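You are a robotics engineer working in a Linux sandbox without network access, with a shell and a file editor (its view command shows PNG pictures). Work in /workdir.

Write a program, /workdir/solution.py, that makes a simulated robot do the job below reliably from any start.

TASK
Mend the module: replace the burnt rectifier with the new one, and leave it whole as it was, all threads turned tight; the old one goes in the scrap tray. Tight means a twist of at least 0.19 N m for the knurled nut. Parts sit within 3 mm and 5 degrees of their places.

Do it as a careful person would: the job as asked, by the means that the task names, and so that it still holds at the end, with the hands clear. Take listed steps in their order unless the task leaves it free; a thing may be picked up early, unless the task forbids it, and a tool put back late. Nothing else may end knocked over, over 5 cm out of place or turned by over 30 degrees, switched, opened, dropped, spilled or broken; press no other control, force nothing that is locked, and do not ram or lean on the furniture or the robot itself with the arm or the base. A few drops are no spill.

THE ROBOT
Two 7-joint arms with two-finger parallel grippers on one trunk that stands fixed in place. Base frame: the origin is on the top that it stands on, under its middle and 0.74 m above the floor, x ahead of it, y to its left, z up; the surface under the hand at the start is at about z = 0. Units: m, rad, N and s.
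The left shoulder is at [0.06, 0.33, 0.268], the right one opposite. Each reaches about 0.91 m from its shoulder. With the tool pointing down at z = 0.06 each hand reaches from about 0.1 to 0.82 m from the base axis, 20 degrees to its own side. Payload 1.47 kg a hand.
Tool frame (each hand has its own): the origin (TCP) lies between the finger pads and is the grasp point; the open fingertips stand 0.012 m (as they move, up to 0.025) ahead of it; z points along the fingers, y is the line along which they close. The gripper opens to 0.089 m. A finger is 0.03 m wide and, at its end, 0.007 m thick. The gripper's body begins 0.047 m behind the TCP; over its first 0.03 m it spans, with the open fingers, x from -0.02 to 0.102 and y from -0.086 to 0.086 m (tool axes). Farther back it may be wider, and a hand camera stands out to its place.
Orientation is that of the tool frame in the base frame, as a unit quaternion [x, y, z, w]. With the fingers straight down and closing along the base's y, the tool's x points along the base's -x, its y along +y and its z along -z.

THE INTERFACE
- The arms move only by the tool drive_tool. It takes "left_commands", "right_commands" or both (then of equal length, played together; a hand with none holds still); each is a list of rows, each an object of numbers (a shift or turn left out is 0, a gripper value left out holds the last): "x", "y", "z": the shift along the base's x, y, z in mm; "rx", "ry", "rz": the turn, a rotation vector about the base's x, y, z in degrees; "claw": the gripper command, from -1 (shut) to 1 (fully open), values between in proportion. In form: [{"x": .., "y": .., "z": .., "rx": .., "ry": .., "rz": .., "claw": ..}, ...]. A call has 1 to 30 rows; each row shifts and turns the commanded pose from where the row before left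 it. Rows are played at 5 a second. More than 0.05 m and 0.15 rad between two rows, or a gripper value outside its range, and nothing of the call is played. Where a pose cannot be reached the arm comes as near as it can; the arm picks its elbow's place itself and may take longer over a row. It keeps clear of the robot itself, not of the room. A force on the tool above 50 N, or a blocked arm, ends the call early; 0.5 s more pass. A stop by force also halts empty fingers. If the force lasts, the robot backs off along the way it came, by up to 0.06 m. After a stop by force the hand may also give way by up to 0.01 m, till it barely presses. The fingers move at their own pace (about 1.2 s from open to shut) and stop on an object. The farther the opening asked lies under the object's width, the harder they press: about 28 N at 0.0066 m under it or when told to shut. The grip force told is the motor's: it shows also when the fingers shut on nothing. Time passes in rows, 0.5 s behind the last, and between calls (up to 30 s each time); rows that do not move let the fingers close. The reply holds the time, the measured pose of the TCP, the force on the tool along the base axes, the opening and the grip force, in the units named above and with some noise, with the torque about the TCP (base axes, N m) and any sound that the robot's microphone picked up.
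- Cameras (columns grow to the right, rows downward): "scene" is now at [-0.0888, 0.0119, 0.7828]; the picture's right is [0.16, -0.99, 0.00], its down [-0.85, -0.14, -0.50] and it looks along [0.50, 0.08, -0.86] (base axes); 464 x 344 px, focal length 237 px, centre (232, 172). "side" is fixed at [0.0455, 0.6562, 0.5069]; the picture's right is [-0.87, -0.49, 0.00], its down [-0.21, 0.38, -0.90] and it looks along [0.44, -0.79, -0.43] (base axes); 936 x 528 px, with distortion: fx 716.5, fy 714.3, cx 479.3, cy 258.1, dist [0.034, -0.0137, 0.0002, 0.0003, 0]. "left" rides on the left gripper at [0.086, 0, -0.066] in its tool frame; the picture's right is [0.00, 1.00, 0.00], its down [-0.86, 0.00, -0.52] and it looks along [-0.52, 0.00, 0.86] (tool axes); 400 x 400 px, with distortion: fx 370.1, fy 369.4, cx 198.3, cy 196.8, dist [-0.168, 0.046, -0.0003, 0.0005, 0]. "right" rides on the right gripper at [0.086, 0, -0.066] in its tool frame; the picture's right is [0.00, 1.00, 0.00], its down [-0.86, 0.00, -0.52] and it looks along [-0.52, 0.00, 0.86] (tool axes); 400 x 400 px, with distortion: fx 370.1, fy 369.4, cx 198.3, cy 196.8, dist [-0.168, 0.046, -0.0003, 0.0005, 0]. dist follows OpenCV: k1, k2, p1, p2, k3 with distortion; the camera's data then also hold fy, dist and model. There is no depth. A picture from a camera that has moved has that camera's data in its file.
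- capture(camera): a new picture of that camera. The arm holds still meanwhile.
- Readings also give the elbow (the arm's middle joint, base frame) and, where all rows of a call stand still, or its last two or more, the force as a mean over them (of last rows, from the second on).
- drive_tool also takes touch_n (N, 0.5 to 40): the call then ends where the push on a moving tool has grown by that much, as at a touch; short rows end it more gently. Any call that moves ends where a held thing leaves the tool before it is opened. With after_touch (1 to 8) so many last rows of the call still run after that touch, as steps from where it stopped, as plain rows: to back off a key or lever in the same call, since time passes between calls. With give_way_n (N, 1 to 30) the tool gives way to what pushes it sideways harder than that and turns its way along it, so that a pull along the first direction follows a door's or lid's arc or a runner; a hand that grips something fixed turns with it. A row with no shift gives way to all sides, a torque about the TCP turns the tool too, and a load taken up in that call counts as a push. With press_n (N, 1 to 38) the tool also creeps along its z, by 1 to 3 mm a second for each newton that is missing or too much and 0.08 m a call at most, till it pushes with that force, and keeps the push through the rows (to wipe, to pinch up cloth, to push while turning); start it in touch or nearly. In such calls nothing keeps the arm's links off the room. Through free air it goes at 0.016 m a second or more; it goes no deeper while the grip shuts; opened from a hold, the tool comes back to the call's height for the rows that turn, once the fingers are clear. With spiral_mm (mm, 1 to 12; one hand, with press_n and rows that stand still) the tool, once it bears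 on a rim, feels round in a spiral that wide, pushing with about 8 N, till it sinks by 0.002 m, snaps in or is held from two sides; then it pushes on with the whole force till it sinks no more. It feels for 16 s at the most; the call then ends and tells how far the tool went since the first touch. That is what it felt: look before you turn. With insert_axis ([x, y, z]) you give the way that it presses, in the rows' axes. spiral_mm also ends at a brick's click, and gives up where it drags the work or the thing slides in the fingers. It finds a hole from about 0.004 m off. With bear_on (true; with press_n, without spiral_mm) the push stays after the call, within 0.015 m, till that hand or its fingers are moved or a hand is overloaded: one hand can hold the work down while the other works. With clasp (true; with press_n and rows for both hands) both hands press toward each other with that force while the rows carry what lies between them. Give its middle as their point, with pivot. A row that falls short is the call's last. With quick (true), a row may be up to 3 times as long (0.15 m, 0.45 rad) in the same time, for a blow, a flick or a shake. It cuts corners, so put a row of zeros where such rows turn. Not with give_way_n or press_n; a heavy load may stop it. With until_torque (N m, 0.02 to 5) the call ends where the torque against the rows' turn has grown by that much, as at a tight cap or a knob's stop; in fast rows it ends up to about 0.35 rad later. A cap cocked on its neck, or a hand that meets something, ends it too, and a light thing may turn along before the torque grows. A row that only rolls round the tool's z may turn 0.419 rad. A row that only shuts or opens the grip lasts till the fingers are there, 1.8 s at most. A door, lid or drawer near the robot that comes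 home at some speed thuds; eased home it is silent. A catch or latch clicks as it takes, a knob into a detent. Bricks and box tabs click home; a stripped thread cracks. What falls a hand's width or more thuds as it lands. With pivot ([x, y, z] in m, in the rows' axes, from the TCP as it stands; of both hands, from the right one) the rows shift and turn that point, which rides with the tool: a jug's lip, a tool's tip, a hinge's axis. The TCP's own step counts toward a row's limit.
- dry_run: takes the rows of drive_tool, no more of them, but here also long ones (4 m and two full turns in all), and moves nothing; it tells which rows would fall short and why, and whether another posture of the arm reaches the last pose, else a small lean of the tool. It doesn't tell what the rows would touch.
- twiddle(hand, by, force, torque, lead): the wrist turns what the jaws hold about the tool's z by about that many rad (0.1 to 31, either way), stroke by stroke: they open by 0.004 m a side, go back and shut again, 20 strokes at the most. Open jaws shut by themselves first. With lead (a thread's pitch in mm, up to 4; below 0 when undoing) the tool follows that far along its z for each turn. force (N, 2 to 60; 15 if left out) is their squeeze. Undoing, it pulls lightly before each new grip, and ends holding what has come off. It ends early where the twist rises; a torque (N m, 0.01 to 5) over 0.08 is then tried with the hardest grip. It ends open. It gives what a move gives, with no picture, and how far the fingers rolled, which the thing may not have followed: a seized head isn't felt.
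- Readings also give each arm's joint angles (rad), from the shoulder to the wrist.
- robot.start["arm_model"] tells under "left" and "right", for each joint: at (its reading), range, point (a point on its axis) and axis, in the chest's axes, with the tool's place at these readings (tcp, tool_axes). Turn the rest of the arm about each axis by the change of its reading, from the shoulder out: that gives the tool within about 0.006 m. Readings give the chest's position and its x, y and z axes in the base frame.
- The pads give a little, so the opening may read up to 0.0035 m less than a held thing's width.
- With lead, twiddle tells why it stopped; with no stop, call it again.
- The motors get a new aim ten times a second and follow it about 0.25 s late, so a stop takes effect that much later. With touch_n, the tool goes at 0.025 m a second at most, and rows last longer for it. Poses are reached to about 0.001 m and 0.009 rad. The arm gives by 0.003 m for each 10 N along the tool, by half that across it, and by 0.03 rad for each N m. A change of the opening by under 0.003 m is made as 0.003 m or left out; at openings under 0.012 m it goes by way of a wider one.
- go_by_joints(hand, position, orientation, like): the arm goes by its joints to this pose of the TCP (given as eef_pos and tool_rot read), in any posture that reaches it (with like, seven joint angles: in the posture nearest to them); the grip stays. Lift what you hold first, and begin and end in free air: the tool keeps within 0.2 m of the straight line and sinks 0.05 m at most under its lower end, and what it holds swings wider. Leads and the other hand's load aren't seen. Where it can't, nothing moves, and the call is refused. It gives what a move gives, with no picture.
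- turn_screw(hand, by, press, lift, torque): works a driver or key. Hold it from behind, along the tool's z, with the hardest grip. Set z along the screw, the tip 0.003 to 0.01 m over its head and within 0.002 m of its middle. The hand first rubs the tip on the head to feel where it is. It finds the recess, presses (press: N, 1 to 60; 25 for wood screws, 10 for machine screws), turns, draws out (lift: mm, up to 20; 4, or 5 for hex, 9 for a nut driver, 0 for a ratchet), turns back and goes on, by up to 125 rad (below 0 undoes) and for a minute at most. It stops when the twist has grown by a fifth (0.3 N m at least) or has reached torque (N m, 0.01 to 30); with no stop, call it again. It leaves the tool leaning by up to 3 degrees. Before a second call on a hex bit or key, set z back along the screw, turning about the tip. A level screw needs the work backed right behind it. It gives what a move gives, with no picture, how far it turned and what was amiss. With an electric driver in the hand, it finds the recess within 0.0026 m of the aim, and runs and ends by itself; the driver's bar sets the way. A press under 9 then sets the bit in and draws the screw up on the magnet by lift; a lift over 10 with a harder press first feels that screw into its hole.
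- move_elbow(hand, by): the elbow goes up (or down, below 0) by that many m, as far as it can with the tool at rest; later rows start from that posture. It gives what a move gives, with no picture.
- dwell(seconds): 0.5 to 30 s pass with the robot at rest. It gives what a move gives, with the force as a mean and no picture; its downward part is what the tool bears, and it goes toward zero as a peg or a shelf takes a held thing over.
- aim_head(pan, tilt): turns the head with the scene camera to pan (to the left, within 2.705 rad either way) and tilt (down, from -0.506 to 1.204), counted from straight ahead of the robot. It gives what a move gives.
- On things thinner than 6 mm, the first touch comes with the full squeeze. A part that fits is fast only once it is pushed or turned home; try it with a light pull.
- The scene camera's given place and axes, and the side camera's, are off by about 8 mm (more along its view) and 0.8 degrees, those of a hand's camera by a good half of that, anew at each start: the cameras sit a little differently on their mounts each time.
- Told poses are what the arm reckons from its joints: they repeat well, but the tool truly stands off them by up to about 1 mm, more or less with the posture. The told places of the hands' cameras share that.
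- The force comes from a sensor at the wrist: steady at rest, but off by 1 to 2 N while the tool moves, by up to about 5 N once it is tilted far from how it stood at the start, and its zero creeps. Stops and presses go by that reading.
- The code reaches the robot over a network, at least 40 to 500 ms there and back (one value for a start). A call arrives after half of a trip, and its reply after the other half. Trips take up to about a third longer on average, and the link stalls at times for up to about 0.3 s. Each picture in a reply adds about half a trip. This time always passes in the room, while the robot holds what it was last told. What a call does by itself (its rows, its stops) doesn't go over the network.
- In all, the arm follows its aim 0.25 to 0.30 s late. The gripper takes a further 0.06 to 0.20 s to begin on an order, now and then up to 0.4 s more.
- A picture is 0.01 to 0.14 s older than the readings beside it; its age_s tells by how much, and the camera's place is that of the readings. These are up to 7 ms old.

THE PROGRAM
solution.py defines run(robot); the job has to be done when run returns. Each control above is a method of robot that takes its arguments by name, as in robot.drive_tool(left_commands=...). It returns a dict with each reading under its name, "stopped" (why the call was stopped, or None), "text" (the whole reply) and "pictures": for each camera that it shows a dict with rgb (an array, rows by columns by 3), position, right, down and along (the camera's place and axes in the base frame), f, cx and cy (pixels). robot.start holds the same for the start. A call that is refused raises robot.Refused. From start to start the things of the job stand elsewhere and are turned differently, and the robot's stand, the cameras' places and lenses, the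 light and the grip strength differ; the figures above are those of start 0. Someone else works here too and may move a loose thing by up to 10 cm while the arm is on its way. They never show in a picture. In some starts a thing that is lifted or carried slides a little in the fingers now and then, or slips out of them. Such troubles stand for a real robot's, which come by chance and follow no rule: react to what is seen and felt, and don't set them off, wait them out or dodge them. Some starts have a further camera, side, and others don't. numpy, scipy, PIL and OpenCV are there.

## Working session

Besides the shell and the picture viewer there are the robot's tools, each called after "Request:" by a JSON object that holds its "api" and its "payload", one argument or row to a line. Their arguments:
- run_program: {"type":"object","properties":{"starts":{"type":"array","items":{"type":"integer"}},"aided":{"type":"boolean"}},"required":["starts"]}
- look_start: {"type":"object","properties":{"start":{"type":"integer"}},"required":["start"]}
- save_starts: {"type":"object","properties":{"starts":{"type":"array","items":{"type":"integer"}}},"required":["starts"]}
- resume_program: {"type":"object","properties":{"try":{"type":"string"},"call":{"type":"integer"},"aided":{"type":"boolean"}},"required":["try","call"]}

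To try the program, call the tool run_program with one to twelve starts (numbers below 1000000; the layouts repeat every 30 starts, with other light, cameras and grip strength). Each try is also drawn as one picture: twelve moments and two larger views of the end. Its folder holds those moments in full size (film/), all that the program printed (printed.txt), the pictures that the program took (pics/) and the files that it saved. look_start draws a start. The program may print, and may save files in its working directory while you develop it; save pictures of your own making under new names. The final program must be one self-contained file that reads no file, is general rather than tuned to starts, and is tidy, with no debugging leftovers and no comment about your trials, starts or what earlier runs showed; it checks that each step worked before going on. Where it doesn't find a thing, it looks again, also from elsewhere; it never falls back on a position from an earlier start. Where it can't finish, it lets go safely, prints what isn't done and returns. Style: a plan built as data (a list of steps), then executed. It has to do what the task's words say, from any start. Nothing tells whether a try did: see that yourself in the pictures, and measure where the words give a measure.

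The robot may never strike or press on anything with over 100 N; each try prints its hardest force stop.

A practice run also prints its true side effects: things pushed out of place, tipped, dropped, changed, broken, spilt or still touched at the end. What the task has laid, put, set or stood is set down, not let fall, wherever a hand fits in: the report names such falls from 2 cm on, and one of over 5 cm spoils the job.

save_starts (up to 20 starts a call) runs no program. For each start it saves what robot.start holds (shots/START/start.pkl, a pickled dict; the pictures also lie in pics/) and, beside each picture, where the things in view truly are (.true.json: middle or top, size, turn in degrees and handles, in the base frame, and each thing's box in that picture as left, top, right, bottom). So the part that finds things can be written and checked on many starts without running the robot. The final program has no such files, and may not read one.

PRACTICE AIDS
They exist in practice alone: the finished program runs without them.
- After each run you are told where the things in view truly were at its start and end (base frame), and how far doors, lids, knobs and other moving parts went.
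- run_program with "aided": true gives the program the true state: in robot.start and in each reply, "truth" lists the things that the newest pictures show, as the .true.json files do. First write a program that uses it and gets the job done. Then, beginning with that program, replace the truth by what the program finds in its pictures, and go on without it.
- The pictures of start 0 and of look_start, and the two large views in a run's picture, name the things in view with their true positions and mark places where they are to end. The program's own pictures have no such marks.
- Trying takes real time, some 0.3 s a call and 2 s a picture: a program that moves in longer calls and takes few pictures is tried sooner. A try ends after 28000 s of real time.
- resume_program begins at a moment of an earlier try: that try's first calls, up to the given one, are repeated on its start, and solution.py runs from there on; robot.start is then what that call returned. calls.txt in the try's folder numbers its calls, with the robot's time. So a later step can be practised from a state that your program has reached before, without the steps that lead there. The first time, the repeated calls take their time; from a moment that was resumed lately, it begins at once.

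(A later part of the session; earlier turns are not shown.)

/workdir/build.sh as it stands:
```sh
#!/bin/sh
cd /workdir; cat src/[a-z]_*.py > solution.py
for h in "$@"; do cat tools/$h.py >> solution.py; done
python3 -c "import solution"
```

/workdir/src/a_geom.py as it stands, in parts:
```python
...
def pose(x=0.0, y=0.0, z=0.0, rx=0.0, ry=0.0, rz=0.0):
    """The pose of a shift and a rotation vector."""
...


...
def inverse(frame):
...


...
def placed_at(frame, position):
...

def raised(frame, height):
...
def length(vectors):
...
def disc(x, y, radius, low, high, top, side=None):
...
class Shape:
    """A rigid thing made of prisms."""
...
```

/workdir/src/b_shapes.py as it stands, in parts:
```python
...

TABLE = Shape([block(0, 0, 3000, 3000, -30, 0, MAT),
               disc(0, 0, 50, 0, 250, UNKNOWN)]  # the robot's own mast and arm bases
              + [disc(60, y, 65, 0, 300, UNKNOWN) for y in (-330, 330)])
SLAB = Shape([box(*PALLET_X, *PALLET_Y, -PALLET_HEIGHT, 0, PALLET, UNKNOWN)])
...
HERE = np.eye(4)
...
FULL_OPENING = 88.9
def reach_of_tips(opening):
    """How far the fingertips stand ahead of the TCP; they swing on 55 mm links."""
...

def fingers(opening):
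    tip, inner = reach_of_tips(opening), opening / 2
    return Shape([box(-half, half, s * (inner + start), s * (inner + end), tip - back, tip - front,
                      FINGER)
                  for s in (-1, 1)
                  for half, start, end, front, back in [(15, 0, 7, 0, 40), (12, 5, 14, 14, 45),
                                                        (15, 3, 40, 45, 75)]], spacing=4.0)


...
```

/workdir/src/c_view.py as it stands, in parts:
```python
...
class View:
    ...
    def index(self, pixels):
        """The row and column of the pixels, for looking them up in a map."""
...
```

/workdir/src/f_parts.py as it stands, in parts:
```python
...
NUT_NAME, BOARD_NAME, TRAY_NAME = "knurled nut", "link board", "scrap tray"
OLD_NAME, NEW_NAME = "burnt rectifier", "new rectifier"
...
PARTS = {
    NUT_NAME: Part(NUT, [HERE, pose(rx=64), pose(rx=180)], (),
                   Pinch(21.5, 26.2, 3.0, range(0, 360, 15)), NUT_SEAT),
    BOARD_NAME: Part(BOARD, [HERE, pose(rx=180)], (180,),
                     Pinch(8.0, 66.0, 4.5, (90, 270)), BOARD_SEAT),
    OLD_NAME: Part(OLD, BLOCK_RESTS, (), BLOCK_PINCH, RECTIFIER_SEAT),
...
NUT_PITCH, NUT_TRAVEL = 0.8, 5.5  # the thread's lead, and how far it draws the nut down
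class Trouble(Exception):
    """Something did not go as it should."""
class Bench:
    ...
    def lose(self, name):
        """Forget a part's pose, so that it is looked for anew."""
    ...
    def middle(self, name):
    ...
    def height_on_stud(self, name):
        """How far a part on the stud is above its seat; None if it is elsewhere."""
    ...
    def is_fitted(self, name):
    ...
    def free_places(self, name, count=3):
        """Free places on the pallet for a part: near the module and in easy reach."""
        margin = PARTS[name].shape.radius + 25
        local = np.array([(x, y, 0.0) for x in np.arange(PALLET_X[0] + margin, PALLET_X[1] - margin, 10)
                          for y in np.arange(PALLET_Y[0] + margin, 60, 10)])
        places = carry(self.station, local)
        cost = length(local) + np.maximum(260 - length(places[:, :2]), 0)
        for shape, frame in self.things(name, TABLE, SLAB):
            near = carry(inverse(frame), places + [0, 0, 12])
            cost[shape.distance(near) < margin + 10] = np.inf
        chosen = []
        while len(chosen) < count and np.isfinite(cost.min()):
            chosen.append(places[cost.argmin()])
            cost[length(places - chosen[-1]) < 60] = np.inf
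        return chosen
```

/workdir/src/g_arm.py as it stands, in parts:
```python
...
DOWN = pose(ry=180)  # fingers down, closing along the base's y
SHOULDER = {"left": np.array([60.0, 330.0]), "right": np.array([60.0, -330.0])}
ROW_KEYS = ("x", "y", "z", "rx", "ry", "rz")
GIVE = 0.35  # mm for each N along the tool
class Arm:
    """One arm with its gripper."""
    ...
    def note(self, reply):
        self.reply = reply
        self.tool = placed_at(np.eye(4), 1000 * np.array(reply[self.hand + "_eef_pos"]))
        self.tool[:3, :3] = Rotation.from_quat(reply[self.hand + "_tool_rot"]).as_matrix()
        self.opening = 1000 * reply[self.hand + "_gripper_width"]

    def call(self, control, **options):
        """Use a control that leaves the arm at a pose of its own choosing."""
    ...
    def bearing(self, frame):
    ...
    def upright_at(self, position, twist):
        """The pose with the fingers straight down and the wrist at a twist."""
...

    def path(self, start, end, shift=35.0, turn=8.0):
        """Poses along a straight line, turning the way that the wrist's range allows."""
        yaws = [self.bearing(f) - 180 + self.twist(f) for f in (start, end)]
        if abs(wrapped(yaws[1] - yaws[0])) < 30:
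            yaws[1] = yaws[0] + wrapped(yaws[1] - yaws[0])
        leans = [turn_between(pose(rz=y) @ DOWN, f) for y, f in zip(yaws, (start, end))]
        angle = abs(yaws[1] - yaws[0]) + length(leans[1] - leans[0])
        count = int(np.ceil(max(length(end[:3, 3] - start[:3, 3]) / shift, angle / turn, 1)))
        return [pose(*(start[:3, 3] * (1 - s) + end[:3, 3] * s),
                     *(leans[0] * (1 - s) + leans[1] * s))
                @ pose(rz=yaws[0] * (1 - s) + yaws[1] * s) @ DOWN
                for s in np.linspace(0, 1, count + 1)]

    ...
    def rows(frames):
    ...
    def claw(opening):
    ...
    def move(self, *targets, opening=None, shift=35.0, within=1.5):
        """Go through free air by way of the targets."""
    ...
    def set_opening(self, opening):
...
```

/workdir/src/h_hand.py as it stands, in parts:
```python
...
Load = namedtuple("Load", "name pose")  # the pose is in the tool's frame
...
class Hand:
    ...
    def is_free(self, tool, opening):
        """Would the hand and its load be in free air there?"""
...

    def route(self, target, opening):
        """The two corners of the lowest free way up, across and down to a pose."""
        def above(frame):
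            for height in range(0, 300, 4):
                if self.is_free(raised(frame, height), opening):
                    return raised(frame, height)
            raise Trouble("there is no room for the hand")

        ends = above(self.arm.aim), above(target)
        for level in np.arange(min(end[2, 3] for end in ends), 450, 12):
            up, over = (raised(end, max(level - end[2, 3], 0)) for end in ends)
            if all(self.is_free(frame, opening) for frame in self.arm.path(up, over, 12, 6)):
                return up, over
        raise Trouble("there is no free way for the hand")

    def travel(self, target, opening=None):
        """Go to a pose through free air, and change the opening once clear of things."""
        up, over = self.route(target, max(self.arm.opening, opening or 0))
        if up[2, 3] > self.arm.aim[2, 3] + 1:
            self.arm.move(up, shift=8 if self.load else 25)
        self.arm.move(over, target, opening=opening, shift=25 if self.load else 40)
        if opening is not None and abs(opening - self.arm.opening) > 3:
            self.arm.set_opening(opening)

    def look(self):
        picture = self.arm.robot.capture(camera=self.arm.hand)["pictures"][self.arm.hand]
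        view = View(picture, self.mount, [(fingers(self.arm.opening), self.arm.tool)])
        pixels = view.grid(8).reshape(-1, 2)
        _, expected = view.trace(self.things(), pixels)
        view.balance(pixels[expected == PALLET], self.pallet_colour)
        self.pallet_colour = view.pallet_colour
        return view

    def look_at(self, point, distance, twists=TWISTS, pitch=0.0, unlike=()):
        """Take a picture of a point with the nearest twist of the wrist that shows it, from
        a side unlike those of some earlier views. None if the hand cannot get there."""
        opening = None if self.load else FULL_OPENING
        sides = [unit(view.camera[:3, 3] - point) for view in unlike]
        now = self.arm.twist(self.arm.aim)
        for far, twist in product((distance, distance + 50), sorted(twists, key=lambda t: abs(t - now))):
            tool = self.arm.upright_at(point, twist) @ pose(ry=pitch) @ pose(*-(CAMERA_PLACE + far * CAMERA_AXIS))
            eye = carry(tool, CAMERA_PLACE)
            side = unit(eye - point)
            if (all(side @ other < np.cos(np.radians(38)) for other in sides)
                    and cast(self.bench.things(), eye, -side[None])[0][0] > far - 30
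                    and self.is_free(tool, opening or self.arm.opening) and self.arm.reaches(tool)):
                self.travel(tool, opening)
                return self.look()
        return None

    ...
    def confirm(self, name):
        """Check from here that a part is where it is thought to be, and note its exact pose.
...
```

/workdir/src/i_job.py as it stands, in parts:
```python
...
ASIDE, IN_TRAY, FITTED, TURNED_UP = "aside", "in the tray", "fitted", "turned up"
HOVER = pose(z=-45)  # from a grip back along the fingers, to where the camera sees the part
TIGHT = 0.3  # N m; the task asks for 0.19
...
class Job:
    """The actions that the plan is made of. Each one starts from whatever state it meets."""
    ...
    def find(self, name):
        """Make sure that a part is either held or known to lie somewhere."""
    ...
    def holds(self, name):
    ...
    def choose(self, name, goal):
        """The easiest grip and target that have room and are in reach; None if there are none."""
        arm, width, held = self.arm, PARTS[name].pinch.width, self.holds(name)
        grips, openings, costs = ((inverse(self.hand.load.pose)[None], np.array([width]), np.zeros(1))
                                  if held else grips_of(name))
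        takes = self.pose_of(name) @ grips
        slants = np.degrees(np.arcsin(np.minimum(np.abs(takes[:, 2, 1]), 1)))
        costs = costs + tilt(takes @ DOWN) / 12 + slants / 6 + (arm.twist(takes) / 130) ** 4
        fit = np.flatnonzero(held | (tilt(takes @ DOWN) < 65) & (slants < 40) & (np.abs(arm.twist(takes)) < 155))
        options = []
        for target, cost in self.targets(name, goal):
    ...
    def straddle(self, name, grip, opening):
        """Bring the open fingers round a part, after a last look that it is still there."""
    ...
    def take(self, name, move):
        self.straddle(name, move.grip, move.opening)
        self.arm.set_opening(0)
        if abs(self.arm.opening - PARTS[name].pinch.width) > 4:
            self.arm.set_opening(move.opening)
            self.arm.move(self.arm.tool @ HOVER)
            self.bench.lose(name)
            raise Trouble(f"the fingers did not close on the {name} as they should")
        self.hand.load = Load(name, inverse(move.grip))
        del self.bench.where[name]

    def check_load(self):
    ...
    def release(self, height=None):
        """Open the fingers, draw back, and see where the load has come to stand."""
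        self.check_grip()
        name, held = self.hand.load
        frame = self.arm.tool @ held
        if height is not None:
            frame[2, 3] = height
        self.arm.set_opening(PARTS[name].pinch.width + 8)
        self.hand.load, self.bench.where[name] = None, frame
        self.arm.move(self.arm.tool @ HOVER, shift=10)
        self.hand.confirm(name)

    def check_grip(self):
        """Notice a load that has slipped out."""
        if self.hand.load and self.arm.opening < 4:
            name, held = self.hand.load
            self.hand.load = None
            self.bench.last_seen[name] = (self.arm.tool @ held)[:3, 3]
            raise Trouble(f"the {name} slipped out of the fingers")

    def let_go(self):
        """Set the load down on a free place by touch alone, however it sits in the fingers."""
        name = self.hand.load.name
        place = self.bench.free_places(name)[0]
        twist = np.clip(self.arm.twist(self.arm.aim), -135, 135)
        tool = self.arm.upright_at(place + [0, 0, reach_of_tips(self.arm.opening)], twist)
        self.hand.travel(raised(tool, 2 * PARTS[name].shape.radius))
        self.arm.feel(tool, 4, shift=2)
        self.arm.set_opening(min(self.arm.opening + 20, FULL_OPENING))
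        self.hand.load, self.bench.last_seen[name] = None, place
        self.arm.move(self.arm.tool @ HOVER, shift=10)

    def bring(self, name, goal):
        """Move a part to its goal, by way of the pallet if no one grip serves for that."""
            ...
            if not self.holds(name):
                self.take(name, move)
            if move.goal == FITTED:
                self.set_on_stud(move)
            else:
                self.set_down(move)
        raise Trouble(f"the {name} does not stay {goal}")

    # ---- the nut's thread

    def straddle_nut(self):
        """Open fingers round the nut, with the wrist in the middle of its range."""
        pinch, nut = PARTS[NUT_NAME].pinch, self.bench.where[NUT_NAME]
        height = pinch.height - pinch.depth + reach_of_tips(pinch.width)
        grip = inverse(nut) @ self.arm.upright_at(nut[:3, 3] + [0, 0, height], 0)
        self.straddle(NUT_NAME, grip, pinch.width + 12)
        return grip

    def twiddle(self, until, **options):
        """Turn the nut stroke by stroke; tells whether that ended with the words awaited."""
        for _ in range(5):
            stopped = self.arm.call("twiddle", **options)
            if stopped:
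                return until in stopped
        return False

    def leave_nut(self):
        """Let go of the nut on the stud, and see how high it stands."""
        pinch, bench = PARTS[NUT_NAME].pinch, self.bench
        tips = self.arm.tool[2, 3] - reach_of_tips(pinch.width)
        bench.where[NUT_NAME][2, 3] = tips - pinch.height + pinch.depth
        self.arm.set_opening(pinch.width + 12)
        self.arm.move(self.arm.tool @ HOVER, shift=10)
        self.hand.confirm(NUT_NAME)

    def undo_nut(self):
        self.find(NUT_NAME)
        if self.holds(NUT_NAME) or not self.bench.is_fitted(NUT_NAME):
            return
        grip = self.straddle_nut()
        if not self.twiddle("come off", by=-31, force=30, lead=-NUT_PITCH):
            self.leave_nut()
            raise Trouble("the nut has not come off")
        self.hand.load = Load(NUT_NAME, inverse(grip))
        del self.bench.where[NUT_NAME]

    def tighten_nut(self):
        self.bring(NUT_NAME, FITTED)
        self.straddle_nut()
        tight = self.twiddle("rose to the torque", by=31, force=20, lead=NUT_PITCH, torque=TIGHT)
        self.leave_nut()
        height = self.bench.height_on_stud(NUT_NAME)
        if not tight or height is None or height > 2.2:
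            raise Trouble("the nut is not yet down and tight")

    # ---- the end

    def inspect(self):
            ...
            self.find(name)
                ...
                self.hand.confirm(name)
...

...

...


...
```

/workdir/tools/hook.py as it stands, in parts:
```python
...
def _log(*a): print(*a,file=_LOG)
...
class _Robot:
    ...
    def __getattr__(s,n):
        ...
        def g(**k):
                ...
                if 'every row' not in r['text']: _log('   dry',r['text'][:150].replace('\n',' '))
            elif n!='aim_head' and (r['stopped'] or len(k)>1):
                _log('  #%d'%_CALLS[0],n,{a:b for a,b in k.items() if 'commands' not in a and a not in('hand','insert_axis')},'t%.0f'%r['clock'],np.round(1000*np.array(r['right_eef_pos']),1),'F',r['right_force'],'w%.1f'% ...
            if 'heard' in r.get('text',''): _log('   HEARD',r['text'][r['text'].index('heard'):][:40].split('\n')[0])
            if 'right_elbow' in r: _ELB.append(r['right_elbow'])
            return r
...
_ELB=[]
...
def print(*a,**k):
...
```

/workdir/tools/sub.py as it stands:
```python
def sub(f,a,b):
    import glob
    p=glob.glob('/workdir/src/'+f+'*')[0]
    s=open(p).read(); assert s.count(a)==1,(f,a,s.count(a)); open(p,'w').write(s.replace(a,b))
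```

Request:
{"api": "run_program", "payload": {
  "starts": [6],
  "aided": true
}}

```text
start 6: the program ran to its end; ended at 67 s after 24 calls; force stops 0; side effects: none; picture: runs/014_start6/film.png
truly, at the start (base frame, m): new rectifier middle [0.322, -0.11, 0.026], turned -80.0 degrees; link board middle [0.363, 0.03, 0.071], turned -90.0 degrees; knurled nut middle [0.363, 0.03, 0.08], turned -90.0 degrees; burnt rectifier middle [0.363, 0.03, 0.063], turned -90.0 degrees; scrap tray top [0.403, 0.195, 0.019], turned -90.0 degrees; scrap tray middle [0.403, 0.195, 0.029], turned -90.0 degrees; leaflet middle [0.614, 0.03, 0.148], turned -90.0 degrees; heat sink middle [0.363, 0.03, 0.047], turned -90.0 degrees; rework pallet middle [0.443, 0.03, 0.016], turned -90.0 degrees
truly, at the end (base frame, m): new rectifier middle [0.322, -0.11, 0.026], turned -80.0 degrees; link board middle [0.363, 0.031, 0.071], turned -90.0 degrees; knurled nut middle [0.363, 0.031, 0.08], turned -88.0 degrees; burnt rectifier middle [0.363, 0.031, 0.063], turned -90.0 degrees; scrap tray top [0.403, 0.195, 0.019], turned -90.0 degrees; heat sink middle [0.363, 0.031, 0.047], turned -90.0 degrees; rework pallet middle [0.443, 0.03, 0.016], turned -90.0 degrees; scrap tray middle [0.403, 0.195, 0.029], turned -90.0 degrees; leaflet middle [0.614, 0.03, 0.148], turned -90.0 degrees; blue plug middle [0.332, 0.735, 0.007], turned -90.0 degrees
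start t0.0 [  83  -24  -49  119  -18   78 -140] [ 431.3 -167.7  303.7] tw156 el [  88 -422  550] 
at   t4.8 [  92    1  -43  118    1   62 -136] [363.1  29.7 219.6] tw135 el [  94 -285  560] 
  up t5.8 [  92    1  -43  118    1   62 -136] [363.2  29.5 219.6] tw135 el [  94 -285  560] 
oint angles: [1.613, 0.017, -0.749, 2.053, 0.016, 1.079, -2.374]
right_elbow: [0.0938, -0.2851, 0.56]
right hand out of reach, approached as far as the arm can: row 1
chest position: [-0.0, 0.0001, 0.2681]
chest axes: [[1.0, 0.0, 0.0], [0.0, 1.0, 0.0], [0.0, 0.0, 1.0]]
head pan, tilt: [0.169, 1.025]
at   t15.7 [ 80   1 -32 130  12  43 124] [363.8  30.1 159.9] tw-135 el [  96 -287  560] 
  up t16.7 [ 80   1 -32 130  12  43 124] [363.7  30.  159.8] tw-135 el [  96 -287  560] 
at   t21.1 [ 89 -41 -27 136 -29  68  40] [300.3 -50.2 329.8] tw-15 el [  82 -488  519] 
  up t22.3 [ 67 -36 -11 137 -15  63  28] [300.3 -50.  329.6] tw-15 el [  17 -456  534] 
at   t27.7 [ 108  -26  -55  113   -4   89 -112] [300.3 -49.9 329.5] tw120 el [ 133 -413  545] 
  up t29.0 [  88  -18  -41  114    4   89 -121] [300.1 -49.9 329.4] tw120 el [  92 -382  559] 
at   t37.5 [ 87  40 -45  76  28  75  85] [402.8 194.8 200.2] tw-100 el [ 109 -115  467] 
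  up t38.7 [ 75  35 -26  76  15  72  92] [402.9 195.3 200.3] tw-100 el [ 137 -137  481] 
at   t45.3 [  72  -56  -31  177  -30   58 -109] [ 190.9 -179.7   98.9] tw130 el [  18 -544  470] 
  up t46.4 [  61  -53  -17  178  -16   54 -118] [ 190.3 -180.7   99.4] tw130 el [ -26 -514  486] 
at   t54.6 [ 24 -57  34 177  33  60 107] [ 190.  -180.    99.1] tw-130 el [-154 -393  465] 
  up t55.9 [ 41 -52  11 178  10  54 123] [ 190.1 -180.2   99.2] tw-130 el [ -95 -454  490] 
at   t60.3 [ 49  10   1 126  -1  44   1] [363.8  31.  109.4] tw-0 el [ 126 -253  548] 
  up t61.2 [ 49  10   1 126  -1  44   1] [363.7  30.9 109.4] tw-0 el [ 126 -253  548] 
at   t66.2 [  44    2   18  138   -2   40 -138] [257.2  36.9  99.8] tw140 el [  92 -277  559] 
  up t67.2 [  44    2   18  138   -2   40 -138] [257.2  36.9  99.8] tw140 el [  92 -277  559]
```

```bash
cd /workdir && cat > tools/t10.py <<'E'
import pickle,numpy as np
from scipy.spatial.transform import Rotation as R
from scipy.optimize import least_squares
m=pickle.load(open('shots/0/start.pkl','rb'))['arm_model']['right']
def fk(q):
    T=np.eye(4)
    for a,at,p,ax in zip(q,m['at'],m['point'],m['axis']):
        r=R.from_rotvec((a-at)*np.array(ax)).as_matrix(); M=np.eye(4); M[:3,:3]=r; M[:3,3]=p-r@p; T=T@M
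    E=np.eye(4); E[:3,:3]=np.array(m['tool_axes']).T; E[:3,3]=m['tcp']; T=T@E; T[2,3]+=0.268; return T
def ik(T,q0):
    def f(x):
        F=fk(np.insert(x,2,0)); return np.r_[F[:3,3]-T[:3,3],0.2*R.from_matrix(F[:3,:3]@T[:3,:3].T).as_rotvec()]
    return np.insert(least_squares(f,np.delete(q0,2)).x,2,0)
for q in ([92,1,-43,118,1,62,-136],[89,-41,-27,136,-29,68,40],[108,-26,-55,113,-4,89,-112],[87,40,-45,76,28,75,85],[72,-56,-31,177,-30,58,-109],[24,-57,34,177,33,60,107],[120,20,-80,110,25,55,0]):
    q=np.radians(q); T=fk(q); g=ik(T,np.radians([50,0,0,125,0,55,np.degrees(q[6])]))
    d=np.array([fk(q+(g-q)*s)[:3,3]-T[:3,3] for s in np.linspace(0,1,11)])*1000
    print(np.round(T[:3,3]*1000),np.round(np.degrees(g)),'dev',np.round(d[5],1))
E
python3 tools/t10.py
```

```text
[364.  24. 216.] [  49.    1.    0.  118.    0.   62. -135.] dev [-0.1 -0.  -0.6]
[303. -53. 329.] [ 52. -36.   0. 137.  -6.  61.  21.] dev [-3.8 -3.6  8.5]
[303. -48. 333.] [  40.  -13.    0.  113.   14.   91. -131.] dev [-4.7 -7.1 24.8]
[401. 195. 201.] [ 57.  32.   0.  77.  -0.  70. 100.] dev [  1.   -8.1 -21.2]
[ 192. -177.  102.] [  49.  -51.    0.  178.    0.   53. -130.] dev [-0.9  0.1  4.7]
[ 188. -180.   99.] [ 49. -51.   0. 179.   0.  53. 130.] dev [ 0.3 -1.   5.7]
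[430.  75. 254.] [ 48.   5.   0. 111.  -1.  51.  18.] dev [ -0.3  -7.7 -47. ]
```

```bash
cd /workdir && python3 - <<'E'
exec(open('/workdir/tools/sub.py').read())
sub('g_','''        self.opening = 1000 * reply[self.hand + "_gripper_width"]
''','''        self.opening = 1000 * reply[self.hand + "_gripper_width"]
        self.swivel = np.degrees(reply[self.hand + "_joint angles"][2])
''')
sub('g_','''    def path(self''','''    def square_up(self):
        """Swing the elbow into the upright plane through the shoulder and the hand."""
        twist = self.twist(self.aim)
        goal = pose(*self.aim[:3, 3], rz=np.clip(twist, -150, 150) - twist) @ placed_at(self.aim, 0)
        joints = [self.bearing(goal), 0, 0, 125, 0, 55, -self.twist(goal)]
        self.call("go_by_joints", position=(goal[:3, 3] / 1000).tolist(),
                  orientation=Rotation.from_matrix(goal[:3, :3]).as_quat().tolist(),
                  like=np.radians(joints).tolist())

    def path(self''')
sub('h_','''    def route(self, target, opening):
        """The two corners of the lowest free way up, across and down to a pose."""
        def above(frame):
            for height in range(0, 300, 4):
                if self.is_free(raised(frame, height), opening):
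                    return raised(frame, height)
            raise Trouble("there is no room for the hand")

        ends = above(self.arm.aim), above(target)
''','''    def above(self, frame, opening, margin=0):
        """The lowest pose over a given one in which the hand has a margin of air below it."""
        for height in range(-margin, 300, 4):
            if self.is_free(raised(frame, height), opening):
                return raised(frame, height + margin)
        raise Trouble("there is no room for the hand")

    def mind_elbow(self):
        """Bring the elbow back, at a safe height, if it has crept aside."""
        if abs(self.arm.swivel) > 25:
            self.arm.move(self.above(self.arm.aim, self.arm.opening, 40), shift=8 if self.load else 25)
            self.arm.square_up()

    def route(self, target, opening):
        """The two corners of the lowest free way up, across and down to a pose."""
        ends = self.above(self.arm.aim, opening), self.above(target, opening)
''')
sub('h_','''        opening = None if self.load else FULL_OPENING
''','''        self.mind_elbow()
        opening = None if self.load else FULL_OPENING
''')
sub('h_','''        up, over = self.route(target''','''        self.mind_elbow()
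        up, over = self.route(target''')
sub('i_','''        arm, width, held = self.arm''','''        self.hand.mind_elbow()
        arm, width, held = self.arm''')
sub('f_','''        cost = length(local) + np.maximum(260 - length(places[:, :2]), 0)
''','''        cost = (length(local) + np.maximum(240 - length(places[:, :2]), 0)
                + 2 * np.maximum(260 - length(places[:, :2] - SHOULDER["right"]), 0))
        if name in self.where:
            cost[length(places - self.middle(name))[:] < 45] = np.inf
'''.replace('[:]',''))
sub('g_','''SHOULDER = {"left": np.array([60.0, 330.0]), "right": np.array([60.0, -330.0])}
''','')
sub('b_','''TABLE = Shape(''','''SHOULDER = {"left": np.array([60.0, 330.0]), "right": np.array([60.0, -330.0])}
TABLE = Shape(''')
sub('b_','[disc(60, y, 65, 0, 300, UNKNOWN) for y in (-330, 330)]','[disc(x, y, 65, 0, 300, UNKNOWN) for x, y in SHOULDER.values()]')
sub('b_','def fingers(opening):','@cache\ndef fingers(opening):')
sub('h_','fingers(self.arm.opening)','fingers(round(self.arm.opening))')
s=open('tools/hook.py').read()
s=s.replace("""            elif n!='aim_head' and""","""            elif n=='go_by_joints': _log('  #%d'%_CALLS[0],'square',_Q[0],'->',np.round(np.degrees(r['right_joint angles'])).astype(int),'t%.0f'%r['clock'],r['stopped'] or '')
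            elif n!='aim_head' and""").replace("""            if 'right_elbow' in r: _ELB.append(r['right_elbow'])""","""            if 'right_elbow' in r: _ELB.append(r['right_elbow']+[abs(r['right_joint angles'][2])*57.3]); _Q[0]=np.round(np.degrees(r['right_joint angles'])).astype(int)""").replace("_ELB=[]","_ELB=[]; _Q=[0]")
open('tools/hook.py','w').write(s)
E
./build.sh hook; rm -f log.txt
```

```text
(no output)
```

Request:
{"api": "run_program", "payload": {
  "starts": [6,4,15,8],
  "aided": true
}}

```text
start 6: the program ran to its end; ended at 601 s after 180 calls; force stops 0; side effects: none; picture: runs/015_start6/film.png
truly, at the start (base frame, m): new rectifier middle [0.322, -0.11, 0.026], turned -80.0 degrees; link board middle [0.363, 0.03, 0.071], turned -90.0 degrees; knurled nut middle [0.363, 0.03, 0.08], turned -90.0 degrees; burnt rectifier middle [0.363, 0.03, 0.063], turned -90.0 degrees; scrap tray top [0.403, 0.195, 0.019], turned -90.0 degrees; scrap tray middle [0.403, 0.195, 0.029], turned -90.0 degrees; leaflet middle [0.614, 0.03, 0.148], turned -90.0 degrees; heat sink middle [0.363, 0.03, 0.047], turned -90.0 degrees; rework pallet middle [0.443, 0.03, 0.016], turned -90.0 degrees
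truly, at the end (base frame, m): new rectifier middle [0.363, 0.031, 0.063], turned -89.0 degrees; link board middle [0.363, 0.031, 0.071], turned -90.0 degrees; knurled nut middle [0.363, 0.03, 0.08], turned 141.0 degrees; burnt rectifier middle [0.404, 0.195, 0.03], turned -80.0 degrees; scrap tray top [0.403, 0.195, 0.019], turned -90.0 degrees; heat sink middle [0.363, 0.03, 0.047], turned -89.0 degrees; rework pallet middle [0.443, 0.03, 0.016], turned -90.0 degrees; scrap tray middle [0.403, 0.195, 0.029], turned -90.0 degrees; leaflet middle [0.614, 0.03, 0.148], turned -90.0 degrees; blue plug middle [0.332, 0.735, 0.007], turned -90.0 degrees
The module is mended.

start 4: the program ran to its end; ended at 660 s after 209 calls; force stops 0; side effects: none; picture: runs/015_start4/film.png
truly, at the start (base frame, m): new rectifier middle [0.329, -0.016, 0.026], turned -66.0 degrees; link board middle [0.263, -0.02, 0.071], turned -90.0 degrees; knurled nut middle [0.263, -0.02, 0.08], turned -90.0 degrees; burnt rectifier middle [0.263, -0.02, 0.063], turned -90.0 degrees; scrap tray top [0.303, 0.145, 0.019], turned -90.0 degrees; leaflet middle [0.514, -0.02, 0.148], turned -90.0 degrees; scrap tray middle [0.303, 0.145, 0.029], turned -90.0 degrees; rework pallet middle [0.343, -0.02, 0.016], turned -90.0 degrees; heat sink middle [0.263, -0.02, 0.047], turned -90.0 degrees
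truly, at the end (base frame, m): new rectifier middle [0.263, -0.019, 0.063], turned -89.0 degrees; link board middle [0.263, -0.019, 0.071], turned -89.0 degrees; knurled nut middle [0.263, -0.02, 0.08], turned -39.0 degrees; burnt rectifier middle [0.303, 0.147, 0.03], turned -80.0 degrees; scrap tray top [0.303, 0.145, 0.019], turned -90.0 degrees; heat sink middle [0.263, -0.02, 0.047], turned -89.0 degrees; leaflet middle [0.514, -0.02, 0.148], turned -90.0 degrees; rework pallet middle [0.343, -0.02, 0.016], turned -90.0 degrees; blue plug middle [0.232, 0.685, 0.007], turned -90.0 degrees; scrap tray middle [0.303, 0.145, 0.029], turned -90.0 degrees; test meter middle [0.462, 0.72, 0.07], turned -90.0 degrees
fit the new rectifier, red corner to red dot: the new rectifier had moved
The module is mended.

start 15: the program ran to its end; ended at 635 s after 192 calls; force stops 0; side effects: none; picture: runs/015_start15/film.png
truly, at the start (base frame, m): new rectifier middle [0.416, -0.316, 0.019], turned -135.0 degrees; link board middle [0.363, -0.07, 0.071], turned -90.0 degrees; knurled nut middle [0.363, -0.07, 0.08], turned -90.0 degrees; burnt rectifier middle [0.363, -0.07, 0.063], turned -90.0 degrees; scrap tray top [0.403, 0.095, 0.019], turned -90.0 degrees; scrap tray middle [0.403, 0.095, 0.029], turned -90.0 degrees; heat sink middle [0.363, -0.07, 0.047], turned -90.0 degrees; leaflet middle [0.614, -0.07, 0.148], turned -90.0 degrees; rework pallet middle [0.443, -0.07, 0.016], turned -90.0 degrees
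truly, at the end (base frame, m): new rectifier middle [0.363, -0.07, 0.063], turned -89.0 degrees; link board middle [0.363, -0.069, 0.071], turned -89.0 degrees; knurled nut middle [0.363, -0.07, 0.08], turned -27.0 degrees; burnt rectifier middle [0.403, 0.095, 0.03], turned -80.0 degrees; scrap tray top [0.403, 0.095, 0.019], turned -90.0 degrees; heat sink middle [0.363, -0.07, 0.047], turned -89.0 degrees; rework pallet middle [0.443, -0.07, 0.016], turned -90.0 degrees; leaflet middle [0.614, -0.07, 0.148], turned -90.0 degrees; scrap tray middle [0.403, 0.095, 0.029], turned -90.0 degrees
The module is mended.

start 8: the program ran to its end; ended at 604 s after 173 calls; force stops 0; side effects: none; picture: runs/015_start8/film.png
truly, at the start (base frame, m): new rectifier middle [0.181, -0.135, 0.026], turned -125.0 degrees; link board middle [0.263, 0.03, 0.071], turned -90.0 degrees; knurled nut middle [0.263, 0.03, 0.08], turned -90.0 degrees; burnt rectifier middle [0.263, 0.03, 0.063], turned -90.0 degrees; scrap tray top [0.303, 0.195, 0.019], turned -90.0 degrees; leaflet middle [0.514, 0.03, 0.148], turned -90.0 degrees; scrap tray middle [0.303, 0.195, 0.029], turned -90.0 degrees; heat sink middle [0.263, 0.03, 0.047], turned -90.0 degrees; rework pallet middle [0.343, 0.03, 0.016], turned -90.0 degrees
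truly, at the end (base frame, m): new rectifier middle [0.263, 0.03, 0.063], turned -89.0 degrees; link board middle [0.263, 0.03, 0.071], turned -89.0 degrees; knurled nut middle [0.263, 0.03, 0.08], turned -36.0 degrees; burnt rectifier middle [0.304, 0.197, 0.03], turned -80.0 degrees; scrap tray top [0.303, 0.195, 0.019], turned -90.0 degrees; heat sink middle [0.263, 0.03, 0.047], turned -89.0 degrees; leaflet middle [0.514, 0.03, 0.148], turned -90.0 degrees; rework pallet middle [0.343, 0.03, 0.016], turned -90.0 degrees; scrap tray middle [0.303, 0.195, 0.029], turned -90.0 degrees; blue plug middle [0.232, 0.735, 0.007], turned -90.0 degrees
The module is mended.
```

```bash
cd /workdir; grep -h "square\|elbow" runs/015_*/log.txt | cut -c1-120; grep -h "press_n\|twiddle.*torque" runs/013_*/log.txt runs/015_*/log.txt | cut -c1-170; sed -n '/== fit the new/,/== fit the link/p' runs/015_start15/log.txt | cut -c1-200
```

```text
  #5 square [  73  -50  -39  124  -29   98 -139] -> [  22  -34  -10  126   -5   87 -144] t11 
  #20 square [ 13  -8  26 137   4  50  32] -> [ 37  -7   2 137   0  50  35] t28 
  #34 square [ 37  20  31  80 -26  91 117] -> [ 72  18 -13  81 -13  87 108] t46 
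  #48 square [ 38 -10 -36 149 -10  39  22] -> [  3  -8   0 150   0  39  14] t64 
  #71 square [ 28 -21  27 155  12  44 -85] -> [ 52 -19   1 156  -1  43 -76] t285 
elbow [-0.0711 -0.5279  0.4881  0.    ] [ 0.192  -0.1768  0.566  38.6775] pics 38 calls 192
  #5 square [  80  -32  -49  128  -25   76 -138] -> [  38  -20  -16  129   -6   70 -145] t11 
  #20 square [ 25 -14  30 142   9  51  28] -> [ 53 -12   2 142   1  50  35] t29 
  #31 square [ 55 -37  31 131   0  84  96] -> [ 87 -31   7 131 -13  85 111] t44 
  #76 square [  7 -19  49 143  18  51  42] -> [ 55 -13   2 144   1  48  56] t303 
  #155 square [ 42 -37  34 165  27  50  43] -> [ 38 -39  39 165  30  51  40] t415 
  #170 square [ 17 -16  39 144  14  49  46] -> [ 55 -13   2 145   1  48  55] t451 
  #200 square [ 30 -16  25 142   9  52  20] -> [ 52 -14   4 142   2  52  26] t651 
elbow [-0.1049 -0.49    0.457   0.5157] [ 0.172  -0.1711  0.566  55.6956] pics 45 calls 209
  #5 square [  83  -24  -49  119  -18   78 -140] -> [  40  -15  -14  120   -4   75 -147] t10 
  #54 square [ -25   17   79  122  -20   57 -175] -> [ 41   4   9 122  -1  54 151] t266 
  #121 square [ 23   6  28 124  -5  51 -36] -> [ 46   6   5 124  -1  51 -39] t362 
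  #171 square [ 24   5  26 122  -3  54 -21] -> [ 49   4   1 122  -1  54 -23] t592 
elbow [-0.06   -0.424   0.3601  0.1146] [ 0.23   -0.103   0.5651 78.9021] pics 38 calls 180
  #27 square [ 60 -23  29 124  -6  81 103] -> [ 68 -22  23 123  -9  82 107] t38 
  #52 square [  34   -8   26  134    5   52 -154] -> [  62   -7   -2  134    1   52 -151] t264 
  #80 square [ 52  23  30 111 -16  49  60] -> [ 78  20   2 112  -1  48  50] t308 
  #164 square [ 31  -7  29 134   4  52 -19] -> [ 61  -6   0 134  -1  52 -16] t595 
elbow [-0.1088 -0.483   0.4759  0.1146] [ 0.1811 -0.148   0.566  30.4836] pics 37 calls 173
  #110 drive_tool {'press_n': 8, 'spiral_mm': 2} t365 [311.7  36.3  83. ] F [0.2, -0.7, 0.9] w28.5  stopped in row 5 (right hand): it sank and bears again, or is held fro
  #155 drive_tool {'press_n': 8, 'spiral_mm': 2} t431 [313.3  29.5  87.6] F [0.1, -0.8, 1.1] w65.9  stopped in row 5 (right hand): it sank and bears again, or is held fro
  #172 drive_tool {'press_n': 8, 'spiral_mm': 2} t472 [312.   29.9 113.9] F [3.5, 2.8, 5.5] w25.9  
  #182 twiddle {'by': 31, 'force': 20, 'lead': 0.8, 'torque': 0.3} t550 [313.   30.5 113.7] F [0.1, -0.5, 0.3] w37.1 18.326 
  #183 twiddle {'by': 31, 'force': 20, 'lead': 0.8, 'torque': 0.3} t613 [312.8  29.8 111.6] F [0.5, -0.5, 0.7] w37.1 15.708 
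  #184 twiddle {'by': 31, 'force': 20, 'lead': 0.8, 'torque': 0.3} t648 [312.9  30.3 111.8] F [0.2, -0.6, 0.8] w36.5 4.294 the twist at the wrist rose to the torque asked
  #152 twiddle {'by': 31, 'force': 20, 'lead': 0.8, 'torque': 0.3} t479 [377.2 -74.9 112.8] F [0.4, -0.3, 0.1] w38.9 18.326 
  #153 twiddle {'by': 31, 'force': 20, 'lead': 0.8, 'torque': 0.3} t541 [376.7 -75.5 112.6] F [0.6, -0.4, 0.0] w38.5 15.708 
  #154 twiddle {'by': 31, 'force': 20, 'lead': 0.8, 'torque': 0.3} t576 [376.9 -75.3 111.6] F [0.3, -0.4, 0.0] w38.5 3.718 the twist at the wrist rose to the torque asked
  #114 drive_tool {'press_n': 8, 'spiral_mm': 2} t358 [262.8  29.6  80.5] F [0.2, -0.3, 1.0] w28.5  stopped in row 5 (right hand): it sank and bears again, or is held fro
  #156 twiddle {'by': 31, 'force': 20, 'lead': 0.8, 'torque': 0.3} t483 [263.1  29.4 112.6] F [0.4, 0.3, -0.1] w37.1 19.024 
  #157 twiddle {'by': 31, 'force': 20, 'lead': 0.8, 'torque': 0.3} t544 [262.7  29.8 110.7] F [-0.1, 0.3, -0.3] w37.1 15.359 
  #158 twiddle {'by': 31, 'force': 20, 'lead': 0.8, 'torque': 0.3} t579 [263.4  29.5 110.4] F [-0.1, 0.2, -0.3] w37.1 3.84 the twist at the wrist rose to the torque asked
  #477 drive_tool {'press_n': 8, 'spiral_mm': 2} t562 [259.2 -21.   87. ] F [-0.2, 0.7, 1.8] w65.9  stopped in row 5 (right hand): it sank and bears again, or is held fro
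  #505 twiddle {'by': 31, 'force': 20, 'lead': 0.8, 'torque': 0.3} t661 [262.9 -19.7 114. ] F [0.1, -0.1, 1.0] w36.5 9.599 
  #506 twiddle {'by': 31, 'force': 20, 'lead': 0.8, 'torque': 0.3} t724 [262.6 -19.8 111.9] F [-0.2, 0.0, 0.4] w37.1 16.581 
  #507 twiddle {'by': 31, 'force': 20, 'lead': 0.8, 'torque': 0.3} t783 [263.5 -19.8 111.3] F [-0.5, 0.0, 0.5] w36.5 11.938 the twist at the wrist rose to the torque aske
  #112 drive_tool {'press_n': 8, 'spiral_mm': 2} t383 [305.2  30.7  82. ] F [3.5, 1.4, 6.1] w28.4  
  #130 drive_tool {'press_n': 8, 'spiral_mm': 2} t415 [310.1  31.9  87.5] F [0.1, 0.0, 0.4] w65.9  stopped in row 5 (right hand): it sank and bears again, or is held fro
  #157 twiddle {'by': 31, 'force': 20, 'lead': 0.8, 'torque': 0.3} t518 [313.   30.9 112.6] F [0.1, 0.2, 0.3] w37.1 18.326 
  #158 twiddle {'by': 31, 'force': 20, 'lead': 0.8, 'torque': 0.3} t581 [312.4  30.1 110.7] F [0.2, 0.3, 0.3] w37.1 15.708 
  #159 twiddle {'by': 31, 'force': 20, 'lead': 0.8, 'torque': 0.3} t616 [312.4  29.9 109.8] F [0.2, 0.1, 0.0] w37.1 4.136 the twist at the wrist rose to the torque asked 
  #125 drive_tool {'press_n': 8, 'spiral_mm': 2} t370 [363.3 -64.1  80.6] F [0.2, -0.2, 0.6] w28.5  stopped in row 5 (right hand): it sank and bears again, or is held fro
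  #146 drive_tool {'press_n': 8, 'spiral_mm': 2} t401 [361.7 -69.8  87.6] F [0.0, -0.5, 1.0] w65.9  stopped in row 5 (right hand): it sank and bears again, or is held fro
  #166 drive_tool {'press_n': 8, 'spiral_mm': 2} t444 [363.7 -69.2 113.7] F [-0.9, 4.3, 5.6] w24.0  
  #178 twiddle {'by': 31, 'force': 20, 'lead': 0.8, 'torque': 0.3} t523 [362.7 -70.5 112. ] F [0.1, 0.0, 0.1] w38.7 18.326 
  #179 twiddle {'by': 31, 'force': 20, 'lead': 0.8, 'torque': 0.3} t587 [362.9 -70.8 110.9] F [-0.1, 0.2, -0.1] w38.7 15.882 
  #180 twiddle {'by': 31, 'force': 20, 'lead': 0.8, 'torque': 0.3} t623 [363.  -70.4 111. ] F [0.2, 0.3, -0.3] w39.0 4.398 the twist at the wrist rose to the torque asked
  #163 drive_tool {'press_n': 8, 'spiral_mm': 2} t443 [263.  -18.7  87.4] F [0.6, -4.0, 10.8] w65.9  
  #193 twiddle {'by': 31, 'force': 20, 'lead': 0.8, 'torque': 0.3} t548 [262.4 -20.  110.4] F [0.0, 0.0, 0.4] w36.5 18.5 
  #194 twiddle {'by': 31, 'force': 20, 'lead': 0.8, 'torque': 0.3} t610 [263.8 -20.2 108.6] F [-0.3, 0.3, 0.2] w36.5 15.708 
  #195 twiddle {'by': 31, 'force': 20, 'lead': 0.8, 'torque': 0.3} t645 [264.1 -19.3 109.2] F [-0.1, -0.2, 0.3] w36.5 3.578 the twist at the wrist rose to the torque aske
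  #136 drive_tool {'press_n': 8, 'spiral_mm': 2} t387 [364.2  31.3  87.5] F [0.1, -0.1, 0.9] w65.9  stopped in row 5 (right hand): it sank and bears again, or is held fro
  #164 twiddle {'by': 31, 'force': 20, 'lead': 0.8, 'torque': 0.3} t488 [362.6  30.2 112.9] F [-0.1, 0.0, 0.3] w38.0 18.5 
  #165 twiddle {'by': 31, 'force': 20, 'lead': 0.8, 'torque': 0.3} t551 [363.6  30.9 111.7] F [0.3, -0.1, -0.1] w38.0 15.533 
  #166 twiddle {'by': 31, 'force': 20, 'lead': 0.8, 'torque': 0.3} t586 [362.9  29.9 111.1] F [0.1, -0.2, -0.1] w37.2 3.84 the twist at the wrist rose to the torque asked
  #157 twiddle {'by': 31, 'force': 20, 'lead': 0.8, 'torque': 0.3} t490 [263.8  30.  110.9] F [0.5, 0.0, 0.1] w37.2 18.326 
  #158 twiddle {'by': 31, 'force': 20, 'lead': 0.8, 'torque': 0.3} t552 [262.9  30.9 108.9] F [0.6, -0.1, 0.3] w37.2 15.708 
  #159 twiddle {'by': 31, 'force': 20, 'lead': 0.8, 'torque': 0.3} t588 [263.2  30.3 107.6] F [0.5, 0.0, 0.1] w36.4 4.259 the twist at the wrist rose to the torque asked 
== fit the new rectifier, red corner to red dot call 107 cpu 22
 choose new rectifier fitted grip (-6.0 0.0 27.2 y0.0 t0.0) open 36 target (363.1 -70.7 53.0 y-89.5 t0.0)
   rec new rectifier [23] (415.7 -311.9 9.8 y-131.5 t27.4) q2.62 s0.69 l1914 err [-0.3 -0.8  0.1] yaw 3 tilt 27 
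  #115 drive_tool {'touch_n': 5} t352 [ 419.8 -320.2   36.1] F [0.4, 0.0, -0.1] w36.5  
   rec new rectifier [24] (363.2 -70.3 90.9 y-89.7 t0.2) q1.01 s0.61 l1629 err [ 0.2 -0.3  0.4] yaw 0 tilt 1 inhand(6.7 0.1 -26.9 y-0.0 t0.1)
  #124 drive_tool {'touch_n': 4} t366 [363.6 -63.3 106.7] F [-0.5, 0.1, 0.5] w28.5  stopped in row 5 (right hand): the force on the tool changed by as muc
  #125 drive_tool {'press_n': 8, 'spiral_mm': 2} t370 [363.3 -64.1  80.6] F [0.2, -0.2, 0.6] w28.5  stopped in row 5 (right hand): it sank and bears again, or is held fro
   rec new rectifier [25] (363.4 -70.7 53.3 y-89.4 t0.3) q1.89 s0.82 l2171 err [-0.6 -0.8 -0.2] yaw 1 tilt 0 
== fit the link board call 129 cpu 23
```

```bash
cd /workdir && python3 - <<'E'
exec(open('/workdir/tools/sub.py').read())
s=open('src/i_job.py').read()
a=s.index("    # ---- the nut's thread"); 
s=s[:a]+'''    # ---- the nut's thread

    def turn_nut(self, **options):
        """One spell of strokes from a fresh grip; tells why it stopped, if it did."""
        pinch, nut = PARTS[NUT_NAME].pinch, self.bench.where[NUT_NAME]
        height = pinch.height - pinch.depth + reach_of_tips(pinch.width)
        grip = inverse(nut) @ self.arm.upright_at(nut[:3, 3] + [0, 0, height], 0)
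        self.straddle(NUT_NAME, grip, pinch.width + 12)
        stopped = self.arm.call("twiddle", **options)
        if "come off" in stopped:
            self.pick_up(NUT_NAME, grip)
        else:
            self.back_off(pinch.width + 12)
        return stopped

    def undo_nut(self):
        for _ in range(8):
            self.find(NUT_NAME)
            if self.holds(NUT_NAME) or not self.bench.is_fitted(NUT_NAME):
                return
            self.turn_nut(by=-31, force=30, lead=-NUT_PITCH)
        raise Trouble("the nut has not come off")

    def tighten_nut(self):
        for _ in range(6):
            self.bring(NUT_NAME, FITTED)
            if "rose to the torque" in self.turn_nut(by=31, force=20, lead=NUT_PITCH, torque=TIGHT):
                self.hand.confirm(NUT_NAME)
                height = self.bench.height_on_stud(NUT_NAME)
                if height is None or height > 2.2:
                    raise Trouble("the nut is tight but not down")
                return
        raise Trouble("the nut does not get tight")

    # ---- checks and the end

    def look_again(self, name):
        """Bring what is known of a part up to date."""
        self.find(name)
        if not self.holds(name) and self.hand.look_at(self.bench.middle(name), 180):
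            self.hand.confirm(name)

    def check_fitted(self, name):
        self.look_again(name)
        if not self.bench.is_fitted(name):
            raise Trouble(f"the {name} is not in its place")

    def check_scrapped(self, name):
        self.look_again(TRAY_NAME)
        self.look_again(name)
        self.bring(name, IN_TRAY)

    def withdraw(self):
        """Leave the hand empty and well above the work."""
        if self.hand is None:
            return
        if self.hand.load:
            self.let_go()
        self.hand.travel(self.arm.upright_at([320, -200, 300], 90), FULL_OPENING)

    def recover(self):
        """After a trouble: find out whether the hand still holds its load."""
        try:
            if self.hand and self.hand.load:
                self.arm.set_opening(0)
                self.check_grip()
        except Trouble as trouble:
            print(f"  {trouble}")


# otherwise: steps to go on with, in place of the rest, if a step cannot be done.
Step = namedtuple("Step", "words action arguments otherwise", defaults=((), None))

PREPARE = [
    Step("move the left arm out of the way", Job.park_left_arm),
    Step("find the module", Job.find_module),
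    Step("find the scrap tray", Job.find, (TRAY_NAME,)),
    Step("find the new rectifier", Job.find, (NEW_NAME,)),
]
OPEN = [
    Step("undo the nut", Job.undo_nut),
    Step("set the nut aside", Job.bring, (NUT_NAME, ASIDE)),
    Step("set the link board aside", Job.bring, (BOARD_NAME, ASIDE)),
]
SCRAP = Step("put the burnt rectifier in the scrap tray", Job.bring, (OLD_NAME, IN_TRAY))
CLOSE = [
    Step("fit the new rectifier, red corner to red dot", Job.bring, (NEW_NAME, FITTED)),
    Step("fit the link board", Job.bring, (BOARD_NAME, FITTED)),
    Step("set the nut on the stud", Job.bring, (NUT_NAME, FITTED)),
    Step("tighten the nut", Job.tighten_nut),
    Step("check that the link board sits square", Job.check_fitted, (BOARD_NAME,)),
    Step("check that the burnt rectifier is in the tray", Job.check_scrapped, (OLD_NAME,)),
]
REWORK = OPEN + [Step("look at the new rectifier again", Job.look_again, (NEW_NAME,))] + CLOSE
PLAN = PREPARE + OPEN + [SCRAP] + [step._replace(otherwise=REWORK) for step in CLOSE]
LEAVE = Step("take the hand clear", Job.withdraw)
ATTEMPTS = 6


def carry_out(job, step):
    """Do a step, trying again after each trouble; tells whether it was done."""
    for _ in range(ATTEMPTS):
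        try:
            step.action(job, *step.arguments)
            return True
        except (Trouble, job.robot.Refused) as trouble:
            print(f"{step.words}: {trouble}")
            job.recover()
    return False


def run(robot):
    job, remaining = Job(robot), PLAN
    while remaining:
        if carry_out(job, remaining[0]):
            remaining = remaining[1:]
        elif remaining[0].otherwise:
            remaining = remaining[0].otherwise
        else:
            break
    if not carry_out(job, LEAVE):
        remaining = remaining + [LEAVE]
    if remaining:
        print("Not done: " + "; ".join(step.words for step in remaining))
    else:
        print("The module is mended.")
'''
open('src/i_job.py','w').write(s)
sub('i_','''            self.arm.set_opening(move.opening)
            self.arm.move(self.arm.tool @ HOVER)
            self.bench.lose(name)
            raise Trouble(f"the fingers did not close on the {name} as they should")
        self.hand.load = Load(name, inverse(move.grip))
        del self.bench.where[name]
''','''            self.back_off(move.opening)
            self.bench.lose(name)
            raise Trouble(f"the fingers did not close on the {name} as they should")
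        self.pick_up(name, move.grip)

    def pick_up(self, name, grip):
        self.hand.load = Load(name, inverse(grip))
        del self.bench.where[name]

    def back_off(self, opening):
        """Open the fingers and draw them back along themselves."""
        self.arm.set_opening(opening)
        self.arm.move(self.arm.tool @ HOVER, shift=10)
''')
sub('i_','''        self.arm.set_opening(PARTS[name].pinch.width + 8)
        self.hand.load, self.bench.where[name] = None, frame
        self.arm.move(self.arm.tool @ HOVER, shift=10)
''','''        self.hand.load, self.bench.where[name] = None, frame
        self.back_off(PARTS[name].pinch.width + 8)
''')
sub('i_','''        self.arm.set_opening(min(self.arm.opening + 20, FULL_OPENING))
        self.hand.load, self.bench.last_seen[name] = None, place
        self.arm.move(self.arm.tool @ HOVER, shift=10)
''','''        self.hand.load, self.bench.last_seen[name] = None, place
        self.back_off(self.arm.opening + 20)
''')
sub('i_','''            self.bench.last_seen[name] = (self.arm.tool @ held)[:3, 3]
''','''            self.bench.last_seen[name] = (self.arm.tool @ held)[:3, 3]
            self.arm.move(raised(self.arm.tool, 50))
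''')
sub('g_','''        self.swivel = np.degrees(reply[self.hand + "_joint angles"][2])
''','''        self.joints = np.degrees(reply[self.hand + "_joint angles"])
''')
sub('h_','''        """Bring the elbow back, at a safe height, if it has crept aside."""
        if abs(self.arm.swivel) > 25:''','''        """Square the arm up, at a safe height, if its elbow has crept aside or its wrist
        has come near the end of its range."""
        if abs(self.arm.joints[2]) > 25 or abs(self.arm.joints[6]) > 165:''')
sub('f_','[HERE, pose(rx=64), pose(rx=180)]','[HERE, pose(rx=64), pose(rx=90), pose(rx=180)]')
E
cat > tools/x_drop.py <<'E'


# ---- practice only: drop loads on purpose to exercise the recoveries
import random as _rnd
_DROPS={NUT_NAME:2,BOARD_NAME:2,OLD_NAME:1,NEW_NAME:2}; _P=0.3
_rnd.seed(int(_time.time()*1000))
_init=Job.__init__
def _i(s,r): _init(s,r); _JOB[0]=s
Job.__init__=_i
_drive=Arm.drive
def _d(a,rows,**o):
    j=_JOB[0]; L=j.hand.load if j and j.hand else None
    moving=[i for i,r in enumerate(rows) if abs(r.get('x',0))+abs(r.get('y',0))>3]
    if L and not o and a.hand=='right' and len(moving)>=2 and _DROPS[L.name]>0 and _rnd.random()<0.6:
        _DROPS[L.name]-=1; k=_rnd.choice(moving); rows=[dict(r) for r in rows[:k+3]]; rows[k].update(a.claw(a.opening+12))
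        _drive(a,rows); a.aim=a.tool; _log(' DROP',L.name,np.round(a.tool[:3,3])); _drive(a,[{}]*3); a.set_opening(0)
        return 'the held thing left the tool (practice)'
    return _drive(a,rows,**o)
Arm.drive=_d
E
./build.sh hook x_drop; rm -f log.txt
```

```text
(no output)
```

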